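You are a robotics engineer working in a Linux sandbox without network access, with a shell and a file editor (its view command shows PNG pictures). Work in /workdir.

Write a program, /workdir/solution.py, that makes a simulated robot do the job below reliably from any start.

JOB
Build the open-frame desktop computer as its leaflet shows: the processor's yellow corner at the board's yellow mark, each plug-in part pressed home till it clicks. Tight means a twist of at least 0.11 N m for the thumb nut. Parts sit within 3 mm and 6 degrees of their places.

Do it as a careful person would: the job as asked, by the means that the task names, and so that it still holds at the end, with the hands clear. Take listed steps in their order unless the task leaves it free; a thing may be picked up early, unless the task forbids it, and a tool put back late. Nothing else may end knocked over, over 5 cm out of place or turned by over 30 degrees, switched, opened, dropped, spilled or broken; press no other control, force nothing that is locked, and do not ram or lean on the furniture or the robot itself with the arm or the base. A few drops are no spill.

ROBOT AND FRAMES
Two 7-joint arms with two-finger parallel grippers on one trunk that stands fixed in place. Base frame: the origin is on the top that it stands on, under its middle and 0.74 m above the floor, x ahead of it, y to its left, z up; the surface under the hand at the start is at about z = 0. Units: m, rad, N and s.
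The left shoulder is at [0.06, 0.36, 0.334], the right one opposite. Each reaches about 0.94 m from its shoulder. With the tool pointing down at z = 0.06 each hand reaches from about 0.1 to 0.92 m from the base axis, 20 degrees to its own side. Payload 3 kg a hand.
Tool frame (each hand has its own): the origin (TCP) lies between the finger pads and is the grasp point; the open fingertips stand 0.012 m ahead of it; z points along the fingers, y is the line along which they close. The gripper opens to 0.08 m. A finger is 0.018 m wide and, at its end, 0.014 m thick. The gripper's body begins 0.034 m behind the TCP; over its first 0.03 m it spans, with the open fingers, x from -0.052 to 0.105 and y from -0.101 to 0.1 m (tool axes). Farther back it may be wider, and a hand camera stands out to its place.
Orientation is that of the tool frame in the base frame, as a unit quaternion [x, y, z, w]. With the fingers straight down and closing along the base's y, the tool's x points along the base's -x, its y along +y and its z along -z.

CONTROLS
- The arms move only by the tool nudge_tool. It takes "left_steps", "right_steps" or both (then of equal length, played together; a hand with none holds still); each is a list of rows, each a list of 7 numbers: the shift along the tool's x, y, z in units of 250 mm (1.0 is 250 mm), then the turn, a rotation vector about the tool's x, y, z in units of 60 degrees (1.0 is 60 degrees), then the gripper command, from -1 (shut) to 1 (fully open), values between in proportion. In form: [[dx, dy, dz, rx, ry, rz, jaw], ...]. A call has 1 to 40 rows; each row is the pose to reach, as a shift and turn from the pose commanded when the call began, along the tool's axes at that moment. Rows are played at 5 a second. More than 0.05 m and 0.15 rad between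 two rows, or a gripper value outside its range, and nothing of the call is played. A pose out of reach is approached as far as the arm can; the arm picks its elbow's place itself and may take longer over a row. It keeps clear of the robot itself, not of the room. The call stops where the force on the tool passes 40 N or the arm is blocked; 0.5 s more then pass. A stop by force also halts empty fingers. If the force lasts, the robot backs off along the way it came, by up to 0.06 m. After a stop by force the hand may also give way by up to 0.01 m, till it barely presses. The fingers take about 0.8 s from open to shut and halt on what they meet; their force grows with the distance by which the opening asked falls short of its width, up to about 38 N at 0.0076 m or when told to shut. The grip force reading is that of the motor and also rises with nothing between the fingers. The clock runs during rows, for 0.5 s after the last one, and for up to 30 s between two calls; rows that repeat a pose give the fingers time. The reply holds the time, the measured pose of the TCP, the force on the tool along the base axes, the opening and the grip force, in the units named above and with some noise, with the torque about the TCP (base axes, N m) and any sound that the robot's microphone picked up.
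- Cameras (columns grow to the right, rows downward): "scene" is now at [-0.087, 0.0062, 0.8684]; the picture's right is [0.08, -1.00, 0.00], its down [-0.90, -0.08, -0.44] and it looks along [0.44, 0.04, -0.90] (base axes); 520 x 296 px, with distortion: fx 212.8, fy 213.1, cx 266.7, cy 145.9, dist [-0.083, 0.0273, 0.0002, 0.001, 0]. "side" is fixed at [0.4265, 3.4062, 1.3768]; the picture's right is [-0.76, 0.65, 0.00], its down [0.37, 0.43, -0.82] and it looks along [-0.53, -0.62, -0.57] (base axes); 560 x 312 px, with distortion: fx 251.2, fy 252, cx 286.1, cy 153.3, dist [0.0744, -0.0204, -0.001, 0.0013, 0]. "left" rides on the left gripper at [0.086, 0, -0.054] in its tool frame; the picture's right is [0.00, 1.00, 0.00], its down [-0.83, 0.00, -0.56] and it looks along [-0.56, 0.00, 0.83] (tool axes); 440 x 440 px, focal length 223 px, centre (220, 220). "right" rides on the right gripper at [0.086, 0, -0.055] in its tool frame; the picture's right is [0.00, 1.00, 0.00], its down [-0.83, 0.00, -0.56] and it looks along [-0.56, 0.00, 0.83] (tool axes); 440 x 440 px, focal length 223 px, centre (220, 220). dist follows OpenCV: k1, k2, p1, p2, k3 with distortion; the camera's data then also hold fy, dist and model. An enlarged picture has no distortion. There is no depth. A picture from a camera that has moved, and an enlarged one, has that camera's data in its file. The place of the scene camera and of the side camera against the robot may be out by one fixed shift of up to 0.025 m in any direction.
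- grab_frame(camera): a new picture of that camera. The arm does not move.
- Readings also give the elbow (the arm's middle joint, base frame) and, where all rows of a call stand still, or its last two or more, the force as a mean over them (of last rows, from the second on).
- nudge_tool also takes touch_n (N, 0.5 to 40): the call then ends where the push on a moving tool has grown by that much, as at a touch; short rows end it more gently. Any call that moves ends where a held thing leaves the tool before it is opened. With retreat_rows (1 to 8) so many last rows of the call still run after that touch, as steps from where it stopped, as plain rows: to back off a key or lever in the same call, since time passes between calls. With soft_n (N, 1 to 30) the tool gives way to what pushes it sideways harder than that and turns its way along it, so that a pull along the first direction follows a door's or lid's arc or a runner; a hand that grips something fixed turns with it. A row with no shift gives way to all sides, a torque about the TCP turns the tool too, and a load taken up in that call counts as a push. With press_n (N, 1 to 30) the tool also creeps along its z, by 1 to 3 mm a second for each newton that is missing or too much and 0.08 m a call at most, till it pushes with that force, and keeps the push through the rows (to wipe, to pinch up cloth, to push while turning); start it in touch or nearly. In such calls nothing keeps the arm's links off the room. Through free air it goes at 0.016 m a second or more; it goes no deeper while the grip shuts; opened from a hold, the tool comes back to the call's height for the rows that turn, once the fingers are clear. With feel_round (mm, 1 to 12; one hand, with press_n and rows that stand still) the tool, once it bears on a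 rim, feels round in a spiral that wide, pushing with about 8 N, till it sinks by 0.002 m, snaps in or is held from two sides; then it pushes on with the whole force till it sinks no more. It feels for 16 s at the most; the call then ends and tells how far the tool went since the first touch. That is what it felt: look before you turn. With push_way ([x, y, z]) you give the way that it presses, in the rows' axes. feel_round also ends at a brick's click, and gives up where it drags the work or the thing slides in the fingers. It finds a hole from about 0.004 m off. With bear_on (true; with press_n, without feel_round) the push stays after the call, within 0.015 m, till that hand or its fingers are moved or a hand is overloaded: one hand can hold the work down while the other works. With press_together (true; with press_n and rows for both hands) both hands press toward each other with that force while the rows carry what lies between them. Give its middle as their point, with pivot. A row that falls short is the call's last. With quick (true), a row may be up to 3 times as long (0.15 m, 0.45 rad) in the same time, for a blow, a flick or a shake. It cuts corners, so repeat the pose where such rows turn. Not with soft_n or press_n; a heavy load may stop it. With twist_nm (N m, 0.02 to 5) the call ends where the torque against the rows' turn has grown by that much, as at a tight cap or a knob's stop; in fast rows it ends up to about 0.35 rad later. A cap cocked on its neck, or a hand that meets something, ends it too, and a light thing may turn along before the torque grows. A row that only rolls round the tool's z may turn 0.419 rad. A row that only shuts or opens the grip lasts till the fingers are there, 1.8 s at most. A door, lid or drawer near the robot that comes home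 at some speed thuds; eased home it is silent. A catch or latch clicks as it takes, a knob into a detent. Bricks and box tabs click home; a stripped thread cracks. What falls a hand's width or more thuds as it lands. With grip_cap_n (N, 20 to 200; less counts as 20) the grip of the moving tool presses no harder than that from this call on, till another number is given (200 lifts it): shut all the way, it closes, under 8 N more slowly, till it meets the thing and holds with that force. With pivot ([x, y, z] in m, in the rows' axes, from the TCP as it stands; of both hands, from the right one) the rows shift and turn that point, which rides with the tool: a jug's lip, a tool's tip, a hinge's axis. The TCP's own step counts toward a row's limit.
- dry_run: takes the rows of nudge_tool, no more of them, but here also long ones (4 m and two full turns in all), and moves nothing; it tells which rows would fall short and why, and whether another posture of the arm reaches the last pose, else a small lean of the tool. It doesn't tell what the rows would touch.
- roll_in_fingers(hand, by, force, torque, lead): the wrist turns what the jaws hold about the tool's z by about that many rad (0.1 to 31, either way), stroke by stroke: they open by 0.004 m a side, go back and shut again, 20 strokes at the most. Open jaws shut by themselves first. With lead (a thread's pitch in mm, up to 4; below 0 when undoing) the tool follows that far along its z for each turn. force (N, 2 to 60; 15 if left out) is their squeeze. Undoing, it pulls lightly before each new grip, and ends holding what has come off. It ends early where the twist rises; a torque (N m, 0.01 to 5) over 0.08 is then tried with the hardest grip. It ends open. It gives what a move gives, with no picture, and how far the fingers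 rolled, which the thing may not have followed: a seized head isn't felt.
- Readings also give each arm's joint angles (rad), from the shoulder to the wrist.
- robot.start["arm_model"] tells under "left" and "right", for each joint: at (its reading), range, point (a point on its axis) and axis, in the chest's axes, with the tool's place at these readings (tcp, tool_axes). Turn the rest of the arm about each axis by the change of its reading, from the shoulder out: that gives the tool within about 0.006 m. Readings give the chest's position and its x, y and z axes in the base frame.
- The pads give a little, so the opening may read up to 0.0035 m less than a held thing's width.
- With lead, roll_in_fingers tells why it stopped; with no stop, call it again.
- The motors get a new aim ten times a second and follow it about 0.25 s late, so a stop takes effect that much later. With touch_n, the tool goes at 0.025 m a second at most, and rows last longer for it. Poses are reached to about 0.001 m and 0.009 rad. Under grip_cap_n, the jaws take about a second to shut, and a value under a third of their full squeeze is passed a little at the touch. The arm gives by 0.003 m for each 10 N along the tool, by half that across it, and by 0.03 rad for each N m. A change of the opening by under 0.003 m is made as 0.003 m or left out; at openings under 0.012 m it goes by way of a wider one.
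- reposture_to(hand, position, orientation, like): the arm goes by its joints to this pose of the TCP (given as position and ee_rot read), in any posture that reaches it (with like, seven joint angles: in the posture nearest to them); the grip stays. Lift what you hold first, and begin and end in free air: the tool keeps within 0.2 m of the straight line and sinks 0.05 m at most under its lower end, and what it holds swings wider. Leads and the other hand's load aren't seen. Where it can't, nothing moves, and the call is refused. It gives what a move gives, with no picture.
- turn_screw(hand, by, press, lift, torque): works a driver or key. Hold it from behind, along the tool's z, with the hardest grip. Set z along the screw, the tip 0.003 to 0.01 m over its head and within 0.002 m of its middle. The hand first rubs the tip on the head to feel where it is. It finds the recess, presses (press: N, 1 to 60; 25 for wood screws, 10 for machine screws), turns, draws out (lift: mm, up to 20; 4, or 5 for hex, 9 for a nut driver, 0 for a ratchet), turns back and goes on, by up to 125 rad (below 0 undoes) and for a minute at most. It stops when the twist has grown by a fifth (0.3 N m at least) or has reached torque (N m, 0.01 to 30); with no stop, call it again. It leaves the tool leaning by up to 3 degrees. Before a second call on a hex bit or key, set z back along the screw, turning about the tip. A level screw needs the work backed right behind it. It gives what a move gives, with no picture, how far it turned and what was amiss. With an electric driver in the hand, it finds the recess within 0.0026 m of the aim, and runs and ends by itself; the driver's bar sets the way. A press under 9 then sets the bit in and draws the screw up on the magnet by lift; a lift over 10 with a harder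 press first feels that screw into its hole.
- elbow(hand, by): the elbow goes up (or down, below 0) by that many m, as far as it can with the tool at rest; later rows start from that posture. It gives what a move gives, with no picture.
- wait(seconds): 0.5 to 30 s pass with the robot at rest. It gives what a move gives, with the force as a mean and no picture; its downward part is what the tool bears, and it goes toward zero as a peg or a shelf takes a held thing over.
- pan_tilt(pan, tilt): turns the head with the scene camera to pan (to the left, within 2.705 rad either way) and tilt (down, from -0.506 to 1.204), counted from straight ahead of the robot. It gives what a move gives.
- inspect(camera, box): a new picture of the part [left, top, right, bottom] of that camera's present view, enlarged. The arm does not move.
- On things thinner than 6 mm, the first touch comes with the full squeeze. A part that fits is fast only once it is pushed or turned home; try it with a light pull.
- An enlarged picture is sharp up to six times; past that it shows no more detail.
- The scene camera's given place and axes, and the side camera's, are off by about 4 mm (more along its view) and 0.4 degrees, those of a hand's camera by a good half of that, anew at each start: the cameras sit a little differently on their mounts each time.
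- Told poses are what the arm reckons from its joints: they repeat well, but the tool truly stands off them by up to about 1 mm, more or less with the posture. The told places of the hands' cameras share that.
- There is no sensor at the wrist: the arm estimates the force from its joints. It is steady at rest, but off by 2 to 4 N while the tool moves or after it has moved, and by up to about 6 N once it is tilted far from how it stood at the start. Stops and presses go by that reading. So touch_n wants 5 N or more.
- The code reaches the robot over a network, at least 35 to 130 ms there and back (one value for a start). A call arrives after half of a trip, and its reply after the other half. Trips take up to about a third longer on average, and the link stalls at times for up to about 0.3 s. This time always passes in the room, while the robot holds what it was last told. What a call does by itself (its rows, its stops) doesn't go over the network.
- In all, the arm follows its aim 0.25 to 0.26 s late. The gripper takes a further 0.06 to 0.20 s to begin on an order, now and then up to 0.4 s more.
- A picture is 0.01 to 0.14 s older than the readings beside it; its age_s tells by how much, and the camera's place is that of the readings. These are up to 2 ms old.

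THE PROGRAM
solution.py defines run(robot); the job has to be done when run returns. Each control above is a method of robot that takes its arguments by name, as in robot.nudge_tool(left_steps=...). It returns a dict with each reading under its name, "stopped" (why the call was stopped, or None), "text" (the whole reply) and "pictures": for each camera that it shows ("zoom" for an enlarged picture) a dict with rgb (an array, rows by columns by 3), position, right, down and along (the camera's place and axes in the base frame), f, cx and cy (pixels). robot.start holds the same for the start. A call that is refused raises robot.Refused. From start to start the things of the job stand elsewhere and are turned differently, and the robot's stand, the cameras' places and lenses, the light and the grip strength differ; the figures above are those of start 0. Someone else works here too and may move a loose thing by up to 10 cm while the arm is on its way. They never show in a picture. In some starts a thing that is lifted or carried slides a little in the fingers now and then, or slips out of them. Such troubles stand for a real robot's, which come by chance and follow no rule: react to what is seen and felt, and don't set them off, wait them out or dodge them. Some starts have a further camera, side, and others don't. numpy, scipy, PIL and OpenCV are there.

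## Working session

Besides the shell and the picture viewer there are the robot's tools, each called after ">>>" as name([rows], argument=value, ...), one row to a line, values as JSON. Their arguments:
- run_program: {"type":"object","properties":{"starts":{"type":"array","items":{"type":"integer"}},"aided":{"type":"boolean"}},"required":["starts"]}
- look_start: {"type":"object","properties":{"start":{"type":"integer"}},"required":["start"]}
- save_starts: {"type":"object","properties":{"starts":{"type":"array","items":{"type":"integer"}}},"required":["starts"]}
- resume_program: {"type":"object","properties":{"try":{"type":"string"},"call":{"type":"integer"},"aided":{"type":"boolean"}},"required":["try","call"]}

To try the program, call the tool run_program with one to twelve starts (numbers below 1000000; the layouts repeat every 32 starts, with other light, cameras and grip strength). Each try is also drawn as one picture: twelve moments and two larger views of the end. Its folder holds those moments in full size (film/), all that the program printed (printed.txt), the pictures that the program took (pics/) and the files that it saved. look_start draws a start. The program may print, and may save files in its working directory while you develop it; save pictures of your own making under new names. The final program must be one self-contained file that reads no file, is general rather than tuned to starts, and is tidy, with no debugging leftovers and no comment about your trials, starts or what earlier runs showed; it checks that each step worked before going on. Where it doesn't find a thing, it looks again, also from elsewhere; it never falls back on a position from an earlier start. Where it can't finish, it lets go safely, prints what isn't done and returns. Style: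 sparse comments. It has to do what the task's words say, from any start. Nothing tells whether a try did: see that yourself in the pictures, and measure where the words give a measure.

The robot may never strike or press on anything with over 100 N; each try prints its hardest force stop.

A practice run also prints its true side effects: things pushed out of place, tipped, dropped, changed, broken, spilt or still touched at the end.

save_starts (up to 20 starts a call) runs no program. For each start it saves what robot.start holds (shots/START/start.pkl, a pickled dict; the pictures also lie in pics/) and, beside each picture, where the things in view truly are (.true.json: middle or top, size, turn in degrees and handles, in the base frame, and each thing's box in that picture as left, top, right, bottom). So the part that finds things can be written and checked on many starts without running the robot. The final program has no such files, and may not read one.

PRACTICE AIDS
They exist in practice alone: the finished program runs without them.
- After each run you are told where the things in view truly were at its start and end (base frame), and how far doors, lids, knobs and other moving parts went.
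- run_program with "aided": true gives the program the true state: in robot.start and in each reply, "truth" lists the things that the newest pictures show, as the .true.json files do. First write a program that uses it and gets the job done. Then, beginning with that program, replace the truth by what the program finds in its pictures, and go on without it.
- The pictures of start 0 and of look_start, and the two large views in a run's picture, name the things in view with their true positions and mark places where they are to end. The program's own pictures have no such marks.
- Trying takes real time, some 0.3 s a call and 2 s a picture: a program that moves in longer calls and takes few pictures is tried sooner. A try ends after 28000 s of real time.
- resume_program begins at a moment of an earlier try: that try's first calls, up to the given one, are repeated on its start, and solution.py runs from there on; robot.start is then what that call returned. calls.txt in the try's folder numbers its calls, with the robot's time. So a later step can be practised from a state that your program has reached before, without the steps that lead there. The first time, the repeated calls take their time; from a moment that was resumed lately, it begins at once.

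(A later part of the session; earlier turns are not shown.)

```bash
cd /workdir && cat dev/p0_base.py dev/p1_fit.py
```

```text
"""Builds the open-frame desktop computer. Lengths are in mm, angles in degrees unless named otherwise."""
import contextlib
import functools
import itertools

import cv2
import numpy as np
from scipy.ndimage import median_filter, percentile_filter
from scipy.optimize import least_squares
from scipy.spatial import ConvexHull
from scipy.spatial.transform import Rotation

norm = np.linalg.norm


class Trouble(Exception):
    pass


class Lost(Exception):
    """The part at hand is not where it was thought to be."""


# ---------------------------------------------------------------- poses

def pose(x=0.0, y=0.0, z=0.0, rx=0.0, ry=0.0, rz=0.0):
    T = np.eye(4)
    T[:3, :3] = Rotation.from_euler('xyz', [rx, ry, rz], degrees=True).as_matrix()
    T[:3, 3] = x, y, z
    return T


def twist(v):
    T = np.eye(4)
    T[:3, :3] = Rotation.from_rotvec(v[3:], degrees=True).as_matrix()
    T[:3, 3] = v[:3]
    return T


def untwist(T):
    return np.r_[T[:3, 3], Rotation.from_matrix(T[:3, :3]).as_rotvec(degrees=True)]


def inv(T):
    S = np.eye(4)
    S[:3, :3] = T[:3, :3].T
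    S[:3, 3] = -T[:3, :3].T @ T[:3, 3]
    return S


def rigid(T):
    return twist(untwist(T))


def apply(T, P):
    return np.asarray(P, float) @ T[:3, :3].T + T[:3, 3]


def shifted(T, x=0.0, y=0.0, z=0.0):
    return pose(x, y, z) @ T


def yaw_of(T):
    return np.degrees(np.arctan2(T[1, 0], T[0, 0]))


def tilt_of(T):
    return np.degrees(np.arccos(np.clip(T[2, 2], -1, 1)))


def wrap(angle, period=360.0):
    return (angle + period / 2) % period - period / 2


def unit(v):
    return v / np.maximum(norm(v, axis=-1, keepdims=True), 1e-9)


def gap(A, B):
    d = untwist(inv(A) @ B)
    return norm(d[:3]), norm(d[3:])


def near(A, B, shift, turn):
    return bool((np.array(gap(A, B)) < (shift, turn)).all())


# ---------------------------------------------------------------- shapes and their fit to pictures

def features(rgb):
    c = np.log(np.asarray(rgb, np.float32) + 12)
    r, g, b = c[..., 0], c[..., 1], c[..., 2]
    return np.stack([0.3 * r + 0.5 * g + 0.2 * b, r - g, 0.5 * (r + g) - b], -1)


# Tones as `features` gives them: brightness, red against green, yellow against blue.
PAINT = dict(
    any=None, table=(4.78, 0.02, 0.06), frame=(3.97, 0, -0.05), stripe=(4.75, 0.58, 0.68), pcb=(4.25, -0.38, 0.08),
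    gold=(4.7, 0.22, 0.7), cream=(5.15, 0.03, 0.13), black=(4.0, 0, 0.02), steel=(5.0, 0.03, 0.08),
    red=(4.15, 1.3, 0.8), teal=(4.2, -1.15, -0.48), orange=(4.9, 0.62, 0.87), purple=(4.4, 0.7, -0.5),
    yellow=(5.1, 0.25, 1.15), rack=(4.75, 0.32, 0.61), white=(5.38, 0.03, 0.09), blue=(4.1, -0.35, -0.6),
    green=(4.6, -0.8, 0.25), fins=(4.8, 0.03, 0.08), mouth=None, finger=None)
PAINTS = list(PAINT)
TONES = np.array([c or (0, 0, 0) for c in PAINT.values()])
KNOWN = np.array([c is not None for c in PAINT.values()])
TELLING = KNOWN & np.array([p != 'steel' for p in PAINTS])
PALE = np.array([p in ('cream', 'white') for p in PAINTS])
HALO = 1.0  # pixels by which blur may swell or shrink an outline


class Solid:
    """A convex body. Edges blunter than `crease` degrees count only where they are its outline."""

    def __init__(self, points, paint, crease=40.0, weight=1.0):
        self.points = np.asarray(points, float)
        self.paint, self.crease, self.weight = paint, crease, weight
        hull = ConvexHull(self.points)
        planes = hull.equations
        self.planes = planes[np.unique(planes.round(5), axis=0, return_index=True)[1]]
        self.edges = []
        for i, (corners, others) in enumerate(zip(hull.simplices, hull.neighbors)):
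            for k, j in enumerate(others):
                if j > i and planes[i, :3] @ planes[j, :3] < 0.99999:
                    self.edges.append((*self.points[np.delete(corners, k)], planes[i, :3], planes[j, :3]))

    def moved(self, T):
        return Solid(apply(T, self.points), self.paint, self.crease, self.weight)


def box(x0, x1, y0, y1, z0, z1, paint, bevel=0.0, **more):
    corners = np.array(list(itertools.product((x0, x1), (y0, y1), (z0, z1))), float)
    if not bevel:
        return Solid(corners, paint, **more)
    inward = np.sign(corners.mean(0) - corners) * bevel
    return Solid(np.vstack([corners + inward * m for m in 1 - np.eye(3)]), paint, crease=80.0, **more)


def prism(outline, z0, z1, paint, **more):
    return Solid([(x, y, z) for x, y in outline for z in (z0, z1)], paint, **more)


def circle(x, y, r, n=24):
    a = np.arange(n) * 2 * np.pi / n
    return np.c_[x + r * np.cos(a), y + r * np.sin(a)]


def lathe(x, y, profile, paint, n=24, **more):
    return Solid([(*p, z) for r, z in profile for p in circle(x, y, r, n)], paint, **more)


def disc(x, y, r, z, paint, n=24, **more):
    return prism(circle(x, y, r, n), z - 0.02, z, paint, **more)


def rounded(x0, x1, y0, y1, r):
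    return np.vstack([circle(x, y, r, 16) for x in (x0 + r, x1 - r) for y in (y0 + r, y1 - r)])


class Shape:
    def __init__(self, solids, step=2.0):
        self.solids = list(solids)
        self.planes = np.vstack([s.planes for s in self.solids])
        self.first = np.cumsum([0] + [len(s.planes) for s in self.solids])
        self.paint = np.array([PAINTS.index(s.paint) for s in self.solids])
        self.middles = np.array([s.points.mean(0) for s in self.solids])
        self.radii = np.array([norm(s.points - m, axis=1).max() for s, m in zip(self.solids, self.middles)])
        self.points = np.vstack([s.points for s in self.solids])
        self.middle, self.half = (self.points.min(0) + self.points.max(0)) / 2, np.ptp(self.points, axis=0) / 2
        rows = []
        for i, s in enumerate(self.solids):
            for a, b, n1, n2 in s.edges:
                length = norm(b - a)
                if length > 0.25 and s.weight:
                    n = max(1, round(length / step))
                    sharp = n1 @ n2 < np.cos(np.radians(s.crease))
                    share = s.weight * min(1.0, 1.5 * length / n / step)
                    rows += [np.r_[a + (b - a) * (k + 0.5) / n, (b - a) / length, n1, n2, sharp, share, i]
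                             for k in range(n)]
        self.samples = np.array(rows).reshape(-1, 15)

    def distance(self, P):
        """A lower bound on each point's distance; below zero inside."""
        return np.maximum.reduceat(P @ self.planes[:, :3].T + self.planes[:, 3], self.first[:-1], axis=1).min(1)

    def cast(self, eye, rays):
        """Distance, paint and face normal of the first hit of each unit ray."""
        far = np.full(len(rays), np.inf)
        paint, normal = np.zeros(len(rays), int), np.zeros((len(rays), 3))
        to = self.middles - eye
        near = (to * to).sum(1) - (rays @ to.T) ** 2 < self.radii ** 2
        for i in np.flatnonzero(near.any(0)):
            ids = np.flatnonzero(near[:, i])
            planes = self.planes[self.first[i]:self.first[i + 1]]
            slope = rays[ids] @ planes[:, :3].T
            t = -(planes[:, :3] @ eye + planes[:, 3]) / np.where(np.abs(slope) < 1e-9, 1e-9, slope)
            entry = np.where(slope < -1e-9, t, -np.inf)
            face, enter = entry.argmax(1), entry.max(1)
            hit = (enter < np.where(slope >= -1e-9, t, np.inf).min(1)) & (enter > 0) & (enter < far[ids])
            far[ids[hit]], paint[ids[hit]], normal[ids[hit]] = enter[hit], self.paint[i], planes[face[hit], :3]
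        return far, paint, normal


class View:
    """A picture with its camera's pose T, and the (shape, pose) pairs known to stand in it."""

    def __init__(self, picture, T, others=()):
        self.rgb = np.ascontiguousarray(picture['rgb'], np.uint8)
        self.f, self.c = picture['f'], np.array([picture['cx'], picture['cy']]) - 0.5
        self.T, self.others, self.moving, self.close = T, list(others), {}, False
        self.size = np.array(self.rgb.shape[1::-1])
        self.blurred = {}

    def tones(self, blur):
        if blur not in self.blurred:
            self.blurred[blur] = features(cv2.GaussianBlur(self.rgb.astype(np.float32), (0, 0), blur))
        return self.blurred[blur]

    def project(self, P):
        Q = apply(inv(self.T), P)
        return Q[..., :2] / np.maximum(Q[..., 2:], 1.0) * self.f + self.c

    def rays(self, uv):
        xy = (np.asarray(uv, float) - self.c) / self.f
        return unit(np.concatenate([xy, np.ones_like(xy[..., :1])], -1) @ self.T[:3, :3].T)

    def on_level(self, uv, z):
        rays = self.rays(uv)
        return self.T[:3, 3] + rays * ((z - self.T[2, 3]) / np.minimum(rays[..., 2:], -1e-3))

    def inside(self, uv, margin=2.0):
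        return ((uv >= margin) & (uv <= self.size - 1 - margin)).all(-1)

    def sample(self, uv, blur=0.8):
        flat = uv.reshape(-1, 2).astype(np.float32)
        grid = np.vstack([flat, np.zeros((256 - len(flat) % 256, 2), np.float32)]).reshape(-1, 256, 2)
        out = cv2.remap(self.tones(blur), grid, None, cv2.INTER_LINEAR, borderMode=cv2.BORDER_REPLICATE)
        return out.reshape(-1, 3)[:len(flat)].reshape(*uv.shape[:-1], 3)

    def cast(self, uv, things):
        rays = self.rays(uv)
        far, paint = np.full(len(rays), np.inf), np.zeros(len(rays), int)
        normal, which = np.zeros((len(rays), 3)), np.full(len(rays), -1)
        for i, (shape, T) in enumerate(things):
            d, p, n = shape.cast(apply(inv(T), self.T[:3, 3]), rays @ T[:3, :3])
            hit = d < far
            far[hit], paint[hit], normal[hit], which[hit] = d[hit], p[hit], n[hit] @ T[:3, :3].T, i
        return far, paint, normal, which


class Outline:
    """The edges that a shape at pose T shows in a view, with the change of tone expected across each."""

    def __init__(self, shape, T, view, ground='any', most=900):
        s = shape.samples
        sight = apply(inv(T), view.T[:3, 3]) - s[:, :3]
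        a, b = (s[:, 6:9] * sight).sum(1) > 0, (s[:, 9:12] * sight).sum(1) > 0
        keep = ((a != b) | (a & b & (s[:, 12] > 0))) & view.inside(view.project(apply(T, s[:, :3])), 4)
        s = s[keep]
        if len(s) > most:
            s = s[np.random.default_rng(0).choice(len(s), most, replace=False)]
        P = apply(T, s[:, :3])
        uv = view.project(P)
        along = view.project(apply(T, s[:, :3] + s[:, 3:6])) - uv
        across = unit(along) @ np.array([[0.0, 1.0], [-1.0, 0.0]])
        far = norm(P - view.T[:3, 3], axis=1)
        aside = np.maximum(0.8, 0.15 * view.f / far)[:, None] * across
        things = [(shape, T)] + view.others
        (d1, p1, n1, w1), (d2, p2, n2, w2) = (view.cast(uv + k * aside, things) for k in (-1, 1))
        slack = 1.0 + 4 * far / view.f
        own = ((w1 == 0) & (d1 < far + 3 * slack)) | ((w2 == 0) & (d2 < far + 3 * slack))
        seen = own & (view.cast(uv, things)[0] > far - 0.6) & (np.minimum(d1, d2) > far - 3 * slack)
        p1, p2 = (np.where(w < 0, PAINTS.index(ground), p) for p, w in ((p1, w1), (p2, w2)))
        flush = (p1 == p2) & ((n1 * n2).sum(1) > 0.9)
        keep = seen & ~flush & (norm(along, axis=1) > 0.3 * view.f / far)
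        change = (TONES[p2] - TONES[p1]) * (KNOWN[p1] & KNOWN[p2])[:, None]
        change[:, 0] *= (PALE[p1] | PALE[p2]) & (np.abs(change[:, 0]) > 0.7)
        self.view, self.points, self.uv, self.across = view, s[keep, :3], uv[keep], across[keep]
        self.change = (unit(change) * (norm(change, axis=1) > 0.3)[:, None])[keep]
        self.weight = (s[:, 13] * np.where(p1 == p2, 0.35, 1.0))[keep]
        if view.close and keep.any():
            evened = self.weight / ((self.across @ self.across.T) ** 8 @ self.weight + 6) ** 0.7
            self.weight = evened * self.weight.sum() / evened.sum()
        self.scale = (view.f / far)[keep]
        self.outward = ((w1 == 0) * 1.0 - (w2 == 0))[keep]
        self.samples = s[keep]  #dbg

    def strength(self, step):
        """How well changes of tone `step` (samples, places, 3) pass for these edges."""
        size = norm(step, axis=-1)
        agree = (step * self.change[:, None]).sum(-1) / (size + 1e-6)
        signed = self.change.any(1)[:, None]
        return size * np.where(signed, np.clip(0.45 + agree, 0, 1), 1.0)

    def profile(self, reach, stride):
        k = np.arange(-reach - 1, reach + 2) * stride
        tones = self.view.sample(self.uv[:, None] + k[:, None] * self.across[:, None], round(0.7 * stride, 1))
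        return self.strength(tones[:, 2:] - tones[:, :-2])

    def slopes(self, T, axes):
        """Pixels that each edge moves across itself per mm or degree of a twist in the frame `axes`."""
        P = apply(inv(axes) @ T, self.points)
        return np.stack([((self.view.project(apply(axes @ twist(0.05 * e), P)) - self.uv) * self.across).sum(1)
                         for e in np.eye(6)], 1) / 0.05


def soft(strength):
    return strength ** 2 / (strength ** 2 + 0.12 ** 2)


def peaks(outline, reach, stride):
    r = outline.profile(reach + 1, stride)
    left, mid, right = r[:, :-2], r[:, 1:-1], r[:, 2:]
    k = np.arange(-reach, reach + 1)
    value = np.where((mid >= left) & (mid > right), mid / (mid + 0.25) * np.exp(-(k / reach) ** 2), 0)
    i, j = np.arange(len(r)), value.argmax(1)
    a, b, c = left[i, j], mid[i, j], right[i, j]
    return (k[j] + 0.5 * (c - a) / np.maximum(2 * b - a - c, 1e-6)) * stride, soft(b) * (value[i, j] > 0)


class Fit:
    def __init__(self, T, score, count):
        self.T, self.score = T, score * count / (count + 4)


def refine(shape, T, views, free, ground='any', frame=None, reach=(1.5, 0.8, 0.5, 0.4)):
    """Least-squares fit of the edges. `free`: how far the pose may be off along the six axes of `frame`."""
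    free = np.maximum(np.r_[free, HALO], 1e-4)
    local = pose(*shape.middle) if frame is None else inv(T) @ frame
    total, score, count = np.zeros(7), 0.0, 0.0
    for span in reach:
        outlines = [o for o in (Outline(shape, T, v, ground) for v in views) if len(o.uv) > 3]
        if not outlines:
            return Fit(T, 0.0, 0.0)
        axes, rows = T @ local, []
        for o in outlines:
            pixels = max(2.0, span * np.median(o.scale))
            stride = max(1.0, round(pixels / 6))
            offset, found = peaks(o, int(np.ceil(pixels / stride)), stride)
            trust = np.full(len(o.uv), min(1.0, 100 / o.weight.sum()) / (0.4 * max(1.0, span * np.median(o.scale))) ** 2)
            rows.append(np.c_[o.slopes(T, axes), o.outward, offset, found, o.weight, trust, np.full(len(o.uv), pixels)])
        rows = np.vstack(rows)
        J, (offset, found, weight, trust, pixels) = rows[:, :7], rows[:, 7:].T
        step = np.zeros(7)
        for width in (1.0, 0.6, 0.4, 0.3, 0.3):
            w = trust * weight * found / (1 + ((offset - J @ step) / (width * pixels)) ** 2) ** 2
            step = np.linalg.solve(J.T * w @ J + np.diag(free ** -2.0), J.T * w @ offset - total / free ** 2)
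        T, total[:6] = rigid(axes @ twist(step[:6]) @ inv(local)), total[:6] + step[:6]
        good = found * np.exp(-((offset - J @ step) / (0.6 * pixels)) ** 2)
        score, count = (weight * good).sum() / weight.sum(), weight.sum()
    return Fit(T, score, count)


def scan(shape, T, views, shifts, ground='any', grain=1.0, most=300):
    """Scores the shape at pose T moved by each of `shifts`; `grain` is their spacing."""
    total, count = np.zeros(len(shifts)), 8.0
    for view in views:
        o = Outline(shape, T, view, ground, most)
        if len(o.uv) < 4:
            continue
        stride = max(1.0, round(0.6 * grain * np.median(o.scale)))
        uv = view.project(apply(T, o.points)[:, None] + shifts)
        a, b = (view.sample(uv + k * stride * o.across[:, None], round(0.7 * stride, 1)) for k in (-1, 1))
        total += o.weight @ (soft(0.6 * o.strength(b - a)) * view.inside(uv))
        count += o.weight.sum()
    return total / count


def off_colour(shape, T, views):
    """How far the hues on the shape's faces are from their paints."""
    errors = []
    for view in views:
        corners = view.project(apply(T, shape.points))
        uv = np.random.default_rng(0).uniform(corners.min(0), corners.max(0), (2500, 2))
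        uv = uv[view.inside(uv)]
        _, paint, _, which = view.cast(uv, [(shape, T)] + view.others)
        for p in np.unique(paint[(which == 0) & KNOWN[paint]]):
            seen = uv[(which == 0) & (paint == p)]
            if len(seen) > 10:
                errors.append(norm(np.median(view.sample(seen), 0)[1:] - TONES[p, 1:]))
    return np.mean(errors or [1.0])


def grid(spans, grain):
    return np.array(list(itertools.product(*(np.arange(-round(s / grain), round(s / grain) + 1) * grain
                                             for s in spans))))


def search(shape, guesses, views, shifts, free, ground='any', grain=1.0, frame=None, tries=3):
    """Tries each guess at each shift and refines the best few."""
    ranked = []
    for T in guesses:
        scores = scan(shape, T, views, shifts, ground, grain)
        ranked.append((scores.max(), shifted(T, *shifts[scores.argmax()])))
    ranked.sort(key=lambda pair: -pair[0])
    reach = tuple(r for r in (4.0, 2.5) if r < 1.6 * grain) + (1.5, 0.8, 0.5, 0.4)
    fits = [refine(shape, T, views, free, ground, frame, reach) for _, T in ranked[:tries]]
    return max(fits, key=lambda fit: fit.score)
```

```bash
cd /workdir && cat dev/p2_parts.py dev/p2_find.py
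```

```text
# ---------------------------------------------------------------- the parts
# Each has its origin under its middle, with x to the right, y to the rear and z up as the leaflet draws it.

SIGNS = list(itertools.product((-1, 1), (-1, 1)))
UPRIGHT, UPSIDE_DOWN = [pose()], [pose(rx=180)]
ON_X, ON_Y = [pose(ry=90), pose(ry=-90)], [pose(rx=90), pose(rx=-90)]
FLIPS, QUARTERS = [pose(rx=180), pose(ry=180), pose(rz=180)], [pose(rz=90), pose(rz=180), pose(rz=270)]
STUDS = [(76 * x, 76 * y) for x, y in SIGNS]
BOARD_ON_STAND = 23.0


class Part:
    """`body`: the box to grip; `turns`: its symmetry about z (0 if round); `rests`, `fallen`: how it may lie;
    `rivals`: turns about its middle that leave it looking nearly the same."""

    def __init__(self, name, solids, body=None, turns=1, rests=UPRIGHT, fallen=(), rivals=(), step=1.5):
        self.name, self.shape, self.turns = name, Shape(solids, step), turns
        self.body = None if body is None else np.reshape(body, (3, 2)).astype(float)
        self.rests, self.fallen = list(rests), list(fallen)
        self.rivals = [pose(*self.shape.middle) @ turn @ pose(*-self.shape.middle) for turn in rivals]
        self.radius = norm(self.shape.points - self.shape.middle, axis=1).max()

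    def balls(self, T):
        """Balls that cover the part at pose T."""
        counts = np.ceil(self.shape.half / 14).astype(int)
        cell = self.shape.half / counts
        middles = list(itertools.product(*((2 * np.arange(n) + 1 - n) * c for n, c in zip(counts, cell))))
        return np.c_[apply(T, self.shape.middle + middles), np.full(len(middles), norm(cell))]


def block(x, y, a, b, z0, z1, paint, **more):
    return box(x - a, x + a, y - b, y + b, z0, z1, paint, **more)


def socket(x, y, a, b, top, wall, paint, foot=0.0):
    return [block(x, y, a, b, foot, top, paint), block(x, y, a - wall, b - wall, top, top + 0.02, 'mouth')]


def ring(r, height, paint):
    return [lathe(0, 0, [(r - 0.5, 0), (r, 0.5), (r, height - 0.5), (r - 0.5, height)], paint, 32, crease=50),
            disc(0, 0, 2.8, height + 0.03, 'mouth', 20, weight=0.4), disc(0, 0, 2.8, -0.01, 'mouth', 20, weight=0.4)]


def corner_mark(x, y, z):
    return prism([(x, y), (x + 12, y), (x, y + 12)], z, z + 0.05, 'yellow')


def board_solids():
    solids = [block(0, 0, 85, 85, -3, 0, 'pcb'), box(-85, -60.3, -51.2, 56, -0.5, 30, 'steel', bevel=0.6),
              block(-14, -47, 43, 10.7, 0, 3, 'black'), block(-10, 12, 23.75, 23.75, 0, 3, 'black'),
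              block(-10, 12, 17.1, 17.1, 0, 3.05, 'gold'), corner_mark(-41.35, -19.33, 0)]
    solids += [disc(x, y, 5.5, 0.03, 'gold') for x, y in STUDS]
    for row in [(-36, 73, 13.4, 3.7, 7, 1.6, 'black'), (4, 73, 9.15, 5.4, 12, 1.8, 'steel'),
                (35, 4, 3.5, 66, 7.4, 1.55, 'black'), (56, 4, 3.5, 66, 7.4, 1.55, 'black'),
                (77, 4, 6.5, 27, 12, 1.85, 'cream'), (76, -46, 5.35, 7.9, 9, 1.6, 'black'),
                (-11, -71, 45, 3.9, 11.5, 2.1, 'cream')]:
        solids += socket(*row)
    for a, b in SIGNS:
        solids += [block(-10 + 22.85 * a, 12 + 18.05 * b, 1.45, 6.25, 3, 5.9, 'steel'),
                   block(-10 + 18.05 * a, 12 + 22.85 * b, 6.25, 1.45, 3, 5.9, 'steel'),
                   block(-14 + 38.2 * a, -47 + 12.15 * b, 6.1, 0.85, 0, 7.3, 'black')]
    for a in (-1, 1):
        solids += [block(-14 + 43.05 * a, -47, 1.25, 13, 0, 7.3, 'black'),
                   lathe(-10, 12 + 36.5 * a, [(1.8, 0), (1.8, 17), (0.8, 19)], 'gold', 12)]
    for y in range(-12, 44, 11):
        solids += [block(-52.4, y, 3.25, 3.25, 0, 6, 'frame'), lathe(-45, y, [(2.5, 0), (2.5, 5.7)], 'steel', 12)]
    return solids


def holder_solids():
    solids = [prism(rounded(-115, 115, -117.5, 117.5, 6), 0, 8, 'rack')]
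    for x, y, a, b, top in [(-88, 35, 6.5, 68.5, 15), (-50, 35, 6.5, 68.5, 15), (-5, 60, 8.8, 29.3, 18),
                            (85, 73, 15.4, 6, 14), (85, 25, 11.4, 7.5, 18), (0, -97.3, 59.5, 3.4, 19.5)]:
        solids.append(block(x, y, a, b, 8, top, 'rack'))
    return solids + socket(35, -12, 8, 10.4, 15.5, 5.2, 'rack', 8) + socket(-20, -85, 47.5, 6.7, 17, 5.4, 'rack', 8)


LEAFLET = Part('leaflet', [block(0, 148.5, 210, 148.5, -2, 0, 'white').moved(pose(rx=63))], step=6)
MAT = Part('mat', [box(-620, 630, -900, 0, -2, 0, 'table')], step=6)
FOOTING = Part('robot', [lathe(0, 0, [(54, 0), (54, 20), (44, 70)], 'frame'), box(-80, 68, -30, 30, 60, 135, 'black')] + [
    solid.moved(pose(60, y)) for y in (-360, 360) for solid in (
        prism([(14, -96), (14, 96), (-140, -74), (-140, 74)], 0, 16, 'white'),
        Solid([(*p, z) for x, r, z in ((0, 74, 0), (0, 74, 30), (0, 57, 140), (-90, 66, 0), (-90, 60, 95))
               for p in circle(x, 0, r)], 'white'),
        lathe(0, 0, [(58, 140), (58, 333)], 'white'))], step=5)
FRAME = Part('frame', [prism(rounded(-107.1, 107.1, -107.1, 107.1, 11.6), 1.6, 11.9, 'frame'),
                       box(-100.4, 100.4, -105.3, -97.4, 12, 12.2, 'stripe')]
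             + [lathe(x, y, [(2.1, 12), (2.1, 36.7), (1.05, 38.2)], 'white', 16) for x, y in STUDS], step=2)
STUD = Part('stud', [lathe(0, 0, [(2.1, 0), (2.1, 7.7), (1.05, 9.2)], 'white')], step=0.5)
HOLDER = Part('card holder', holder_solids(), step=2.5)
PAD = Part('processor block', [block(0, 0, 16, 26, 0, 14, 'white', bevel=0.6)], turns=2)
REST = Part('board rest', [block(0, 0, 60, 60, 0, 20, 'white', weight=0.01)])
BOARD = Part('main board', board_solids(), (-85, -60.3, -51.2, 56, 7, 30))
SPACER = Part('spacer', ring(6, 14, 'gold'),
              (-6, 6, -6, 6, 0, 14), 0, fallen=ON_X[:1], step=0.7)
NUT = Part('thumb nut', ring(7.95, 10, 'red'), (-8, 8, -8, 8, 0, 10), 0, fallen=ON_X[:1], step=0.7)
DRIVE = Part('drive', [block(0, 0, 40, 9.9, 0, 2.1, 'black'), block(0, 0, 40, 9.8, 2.1, 9, 'teal')]
             + [block(0, 4.5 * k, 40, 0.78, 9, 12.8, 'teal') for k in range(-2, 3)],
             (-40, 40, -10, 10, 0, 12.8), 2, fallen=ON_Y[:1] + UPSIDE_DOWN)
PROCESSOR = Part('processor', [block(0, 0, 20, 20, 0, 1.4, 'pcb'), block(0, 0, 16.5, 16.5, 1.4, 4.5, 'steel', bevel=0.35),
                               corner_mark(-15, -15, 4.5)],
                 (-16.5, 16.5, -16.5, 16.5, 1.4, 4.5), fallen=UPSIDE_DOWN, rivals=QUARTERS, step=1)
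STICK = Part('boot stick', [block(0, 0, 6, 2.3, 0, 10, 'steel'), block(0, 0, 9, 4, 9.5, 41.8, 'yellow', bevel=1.2)],
             (-9, 9, -4, 4, 11, 42), 2, (), ON_Y[:1], FLIPS[:1], step=1)
WIRELESS = Part('wireless card', [block(0, 0, 10.5, 0.8, 0, 32, 'pcb'), box(-9.4, 9.4, -3.1, -0.8, 9, 28, 'steel')],
                (-10.4, 10.4, -3.2, 0.8, 8, 32), 1, (), ON_Y, FLIPS, step=1)
SINK = Part('heat sink', [block(3 * k, 0, 0.5, 28, 8, 34, 'fins', weight=1.0 if abs(k) == 9 else 0.12) for k in range(-9, 10)]
            + [block(0, 0, 28, 28, 4.3, 8, 'fins'), block(0, 0, 18, 18, 0, 4.3, 'steel', weight=0),
               block(0, 0, 8, 42.5, 4.3, 7.4, 'steel')]
            + [disc(0, y, 2.75, 7.43, 'mouth', 16) for y in (-36.5, 36.5)]
            + [lathe(23.5 * a, 23.5 * b, [(1.4, 34), (1.4, 39), (1, 40)], 'steel', 12) for a, b in SIGNS],
            (-28, 28, -28, 28, 8, 34), 2, fallen=ON_X[:1] + UPSIDE_DOWN)
FAN = Part('fan', [block(0, 0, 28, 28, 0, 14, 'orange'), disc(0, 0, 25.8, 14.03, 'black', 48)]
           + [disc(23.5 * a, 23.5 * b, 2.1, 14.03, 'mouth', 12) for a, b in SIGNS],
           (-28, 28, -28, 28, 0, 14), 4, fallen=ON_X[:1])
MEMORY = Part('memory module', [block(0, 0, 0.7, 63, 0, 7, 'pcb'), block(0, 0, 3, 66.5, 6.5, 33.8, 'red'),
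                                box(-3.25, 3.25, 29.8, 62.3, 27, 34, 'white')],
              (-3, 3, -66, 66, 7, 33.7), 1, (), ON_X, FLIPS)
POWER = Part('power module', [block(0, 0, 3.4, 24, 0, 11, 'black'), block(0, 0, 4.5, 25, 10.5, 40, 'purple', bevel=0.6)],
             (-4.5, 4.5, -25, 25, 11, 40), 2, (), ON_X[:1], FLIPS[:1])
BUTTON = Part('power button', [block(0, 0, 2.45, 5, 0, 8, 'black'), block(0, 0, 7.9, 7.9, 7.9, 24, 'white', bevel=0.8),
                               lathe(0, 0, [(5.4, 24), (5.4, 25.5)], 'green')],
              (-8, 8, -8, 8, 8, 24), 2, ON_X[:1] + ON_Y[:1], UPRIGHT + UPSIDE_DOWN, QUARTERS[:1], step=0.8)
CARD = Part('graphics card', [box(-58, 92, -0.8, 1.8, 9, 66, 'black'), block(0, 0, 42, 0.8, 4.2, 9, 'black'),
                              box(-42, -31.1, -0.8, 0.8, 0, 4.2, 'gold'), box(-28.9, 42, -0.8, 0.8, 0, 4.2, 'gold'),
                              box(-54, 90, -17, -0.8, 11, 65.5, 'blue', bevel=0.8), box(-59.3, -58, -17, 1.8, 9, 70, 'steel')],
            (-54, 90, -17, 1.8, 9, 66), 1, ON_Y[:1], ON_Y[1:] + UPRIGHT + UPSIDE_DOWN)

IN_HOLDER = [(MEMORY, pose(-88, 35, 9)), (MEMORY, pose(-50, 35, 9)), (POWER, pose(-5, 60, 9)),
             (STICK, pose(85, 25, 9)), (WIRELESS, pose(85, 73, 9))]
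STOCKED = Part('card holder', HOLDER.shape.solids + [s.moved(T) for part, T in IN_HOLDER for s in part.shape.solids], step=2.5)


# ---------------------------------------------------------------- finding parts in a picture

TABLE, GOLD, FINS = (PAINTS.index(p) for p in ('table', 'gold', 'fins'))


def paint_distance(tones, paint):
    """Squared distance from a paint, which may look paler or stronger, and darker or brighter, than it is."""
    hue, grey = TONES[paint, 1:] - TONES[TABLE, 1:], tones[..., 1:3] - TONES[TABLE, 1:]
    strong = norm(hue)
    share = np.clip(grey @ hue / (strong ** 2 + 1e-6), 0.5, 1.3)
    off = norm(grey - share[..., None] * hue, axis=-1) / (0.1 + 0.12 * strong)
    glare = (tones[..., 0] > 5.25) & (paint == GOLD)
    return np.minimum(np.where(glare, 1.0, 9.0),
                      off ** 2 + ((tones[..., 0] - TONES[paint, 0]) / (0.3 + 0.45 * min(strong, 1.0))) ** 2)


def likeness(tones, paint, under):
    """From -1 to 1: is this tone rather the paint, or what would be seen there without it?"""
    if paint == FINS:
        return np.clip(np.minimum(2 * np.log(tones[..., 3] / 1.7), 3 - 0.5 * paint_distance(tones, paint)), -1, 1)
    other = np.zeros(tones.shape[:-1])
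    for p in np.unique(under):
        other = np.where(under == p, paint_distance(tones, p), other)
    return np.clip((np.minimum(other, 6.0) - paint_distance(tones, paint)) / 4, -1, 1)


class Sight:
    """A view with the light taken out, judged by the things known to be in it."""

    def __init__(self, view):
        self.view = view
        u, v = np.meshgrid(*(np.arange(2, n, 5.0) for n in view.size))
        uv = np.stack([u, v], -1)
        _, paint, _, which = view.cast(uv.reshape(-1, 2), view.others)
        self.under = np.where(which < 0, TABLE, paint).reshape(u.shape)
        light = view.sample(uv, 1.5) - TONES[self.under]
        self.light = np.stack([median_filter(light[..., k], 27, mode='mirror') for k in range(3)], -1)
        rough = cv2.GaussianBlur(np.abs(view.tones(0.6)[..., 0] - view.tones(2.0)[..., 0]), (0, 0), 2.0)[2::5, 2::5]
        self.rough = (rough + 1e-3) / (percentile_filter(rough, 20, 27, mode='mirror') + 2e-3)

    def at(self, uv):
        j, i = np.moveaxis(np.clip(np.round((uv - 2) / 5).astype(int), 0, np.array(self.under.shape[::-1]) - 1), -1, 0)
        return np.concatenate([self.view.sample(uv) - self.light[i, j], self.rough[i, j, None]], -1), self.under[i, j]

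    def painted(self, shape, T):
        """How well the faces of the shape at pose T show their paints, and what share of it is in sight."""
        corners = self.view.project(apply(T, shape.points))
        uv = np.random.default_rng(0).uniform(corners.min(0), corners.max(0), (900, 2))
        whole = (self.view.cast(uv, [(shape, T)])[3] == 0).sum()
        uv = uv[self.view.inside(uv)]
        _, paint, normal, which = self.view.cast(uv, [(shape, T)] + self.view.others)
        tones, under = self.at(uv)
        weight = (which == 0) * (0.3 + np.maximum(normal[:, 2], 0))
        total, count = 0.0, 1e-6
        for p in np.unique(paint[(which == 0) & TELLING[paint]]):
            w = weight * (paint == p)
            total += w @ likeness(tones, p, under) / np.sqrt(w.sum())
            count += np.sqrt(w.sum())
        return total / count, (which == 0).sum() / (whole + 1)


class TopView:
    """A picture redrawn as a map of the bench, on which outlines are looked for."""
    LEVEL = 10.0

    def __init__(self, sight, grain, bounds):
        self.sight, self.grain, view = sight, grain, sight.view
        corners = view.on_level(np.array([(0, 0), (0, 1), (1, 0), (1, 1)]) * view.size, self.LEVEL)[:, :2]
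        self.origin = np.maximum(corners.min(0), bounds[0])
        counts = np.maximum((np.minimum(corners.max(0), bounds[1]) - self.origin) // grain, 4).astype(int)
        x, y = np.meshgrid(*(np.arange(2 * n) * grain / 2 for n in counts), indexing='ij')
        uv = view.project(np.stack([x + self.origin[0], y + self.origin[1], 0 * x + self.LEVEL], -1))
        self.seen = view.inside(uv)[::2, ::2]
        self.tones, self.under = sight.at(uv[::2, ::2])
        dx, dy = np.gradient(cv2.GaussianBlur(view.sample(uv), (0, 0), 0.7), axis=(0, 1))
        steps = [soft(2 * norm(dx * np.cos(a) + dy * np.sin(a), axis=-1)) for a in np.arange(8, dtype=np.float32) * np.pi / 8]
        self.layers = {k: self.seen * cv2.dilate(steps[k] - 0.6 * steps[k - 4], np.ones((3, 3)))[::2, ::2] for k in range(8)}

    def layer(self, key):
        if key not in self.layers:
            self.layers[key] = (self.seen * likeness(self.tones, PAINTS.index(key), self.under)).astype(np.float32)
        return self.layers[key]

    def matches(self, part, rest, most):
        """The best few poses of the part as it lies that way up, each with a score."""
        T, points, angles, paints, weights = stencil(part, rest)
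        eye = self.sight.view.T[:3, 3]
        flat = points[:, :2] * ((eye[2] - self.LEVEL) / (eye[2] - points[:, 2:])) / self.grain
        pad = int(norm(flat, axis=1).max()) + 2
        layers = {key: np.pad(self.layer(key), pad) for key in [*range(8), *set(paints)]}
        span = 360 / max(1, part.turns) if abs(rest[2, 2]) > 0.9 else 360
        count = 1 if part.turns == 0 and abs(rest[2, 2]) > 0.9 else int(np.clip(pad * 2.6, 24, 90) * span / 360)
        (n, m), scores = self.seen.shape, []
        for yaw in np.arange(count) * span / count:
            keys = np.round((angles + yaw) / 22.5).astype(int) % 8
            total = np.zeros((n, m), np.float32)
            for (i, j), key, w in zip(np.round(flat @ pose(rz=yaw)[:2, :2].T).astype(int) + pad, [*keys, *paints], weights):
                total += w * layers[key][i:i + n, j:j + m]
            scores.append(total)
        best, turn = np.max(scores, 0), np.argmax(scores, 0)
        tops = np.argwhere((best >= cv2.dilate(best, np.ones((7, 7)))) & self.seen)
        found = []
        for i, j in sorted(tops, key=lambda ij: -best[ij[0], ij[1]])[:most]:
            spot = np.r_[self.origin + self.grain * np.array([i, j]), self.LEVEL]
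            spot = eye + (spot - eye) * (eye[2] - np.median(points[:, 2])) / (eye[2] - self.LEVEL)
            found.append((best[i, j], pose(spot[0], spot[1], rz=turn[i, j] * span / count) @ T))
        return found


def level_under(point, things):
    down = np.array([[0.0, 0.0, -1.0]])
    drops = [shape.cast(apply(inv(T), (point[0], point[1], 900)), down @ T[:3, :3])[0][0] for shape, T in things]
    return 900 - min(drops + [900])


def spot(top, part, rests, most, highest=16.0):
    """Places where the part seems to lie, on nothing taller than `highest`, as (score, pose)."""
    sight, view, found = top.sight, top.sight.view, []
    for rest in rests:
        for match, T in top.matches(part, rest, most):
            middle, eye = apply(T, part.shape.middle), view.T[:3, 3]
            level = level_under(middle, view.others)
            if match < 0.42 or level > highest:
                continue
            T = shifted(T, *((eye - middle) * level / (eye[2] - middle[2])))
            spin = 5 if part.turns or abs(rest[2, 2]) < 0.9 else 0
            fit = refine(part.shape, T, [view], (3, 3, 2, 1, 1, spin), 'table', pose(*apply(T, part.shape.middle)),
                         top.grain * np.array([1.5, 1.0, 0.7, 0.6]))
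            paints, share = sight.painted(part.shape, fit.T)
            if share > 0.45:
                middle, height = apply(fit.T, part.shape.middle), apply(T, part.shape.middle)[2]
                middle = eye + (middle - eye) * (eye[2] - height) / (eye[2] - middle[2])
                T = pose(*middle, rz=yaw_of(fit.T @ inv(T))) @ pose(*-apply(T, part.shape.middle)) @ T
                found.append((0.5 * match + (0.4 * fit.score + 0.15 * paints) * share, T))
    return sorted(found, key=lambda pair: -pair[0])


def laid(part, rest):
    points = apply(rest, part.shape.points)
    low, high = points.min(0), points.max(0)
    return shifted(rest, -(low[0] + high[0]) / 2, -(low[1] + high[1]) / 2, -low[2])


def stencil(part, rest):
    """Edge points with their directions and face points with their paints, as seen from straight above."""
    T, rng = laid(part, rest), np.random.default_rng(1)
    f = 200 * 2000 / part.radius
    view = View(dict(rgb=np.zeros((440, 440, 3)), f=f, cx=220, cy=220), pose(0.1, 0.1, 2000, rx=180))
    outline = Outline(part.shape, T, view, 'table', 3000)
    edges = np.searchsorted(np.cumsum(outline.weight), (np.arange(56) + 0.5) / 56 * outline.weight.sum())
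    uv = rng.uniform(20, 420, (3000, 2))
    far, paint, _, which = view.cast(uv, [(part.shape, T)])
    faces, shares = [], []
    for p in np.unique(paint[(which == 0) & TELLING[paint]]):
        ids = np.flatnonzero((paint == p) & (which == 0))
        faces += list(ids[:round(0.4 * np.sqrt(len(ids)))])
    points = np.vstack([apply(T, outline.points[edges]), view.T[:3, 3] + view.rays(uv[faces]) * far[faces, None]])
    angles = np.degrees(np.arctan2(-outline.across[edges, 1], outline.across[edges, 0]))
    weights = np.r_[np.full(56, 1 / 56), np.full(len(faces), 0.5 / max(1, len(faces)))].astype(np.float32)
    return T, points, angles, [PAINTS[p] for p in paint[faces]], weights
```

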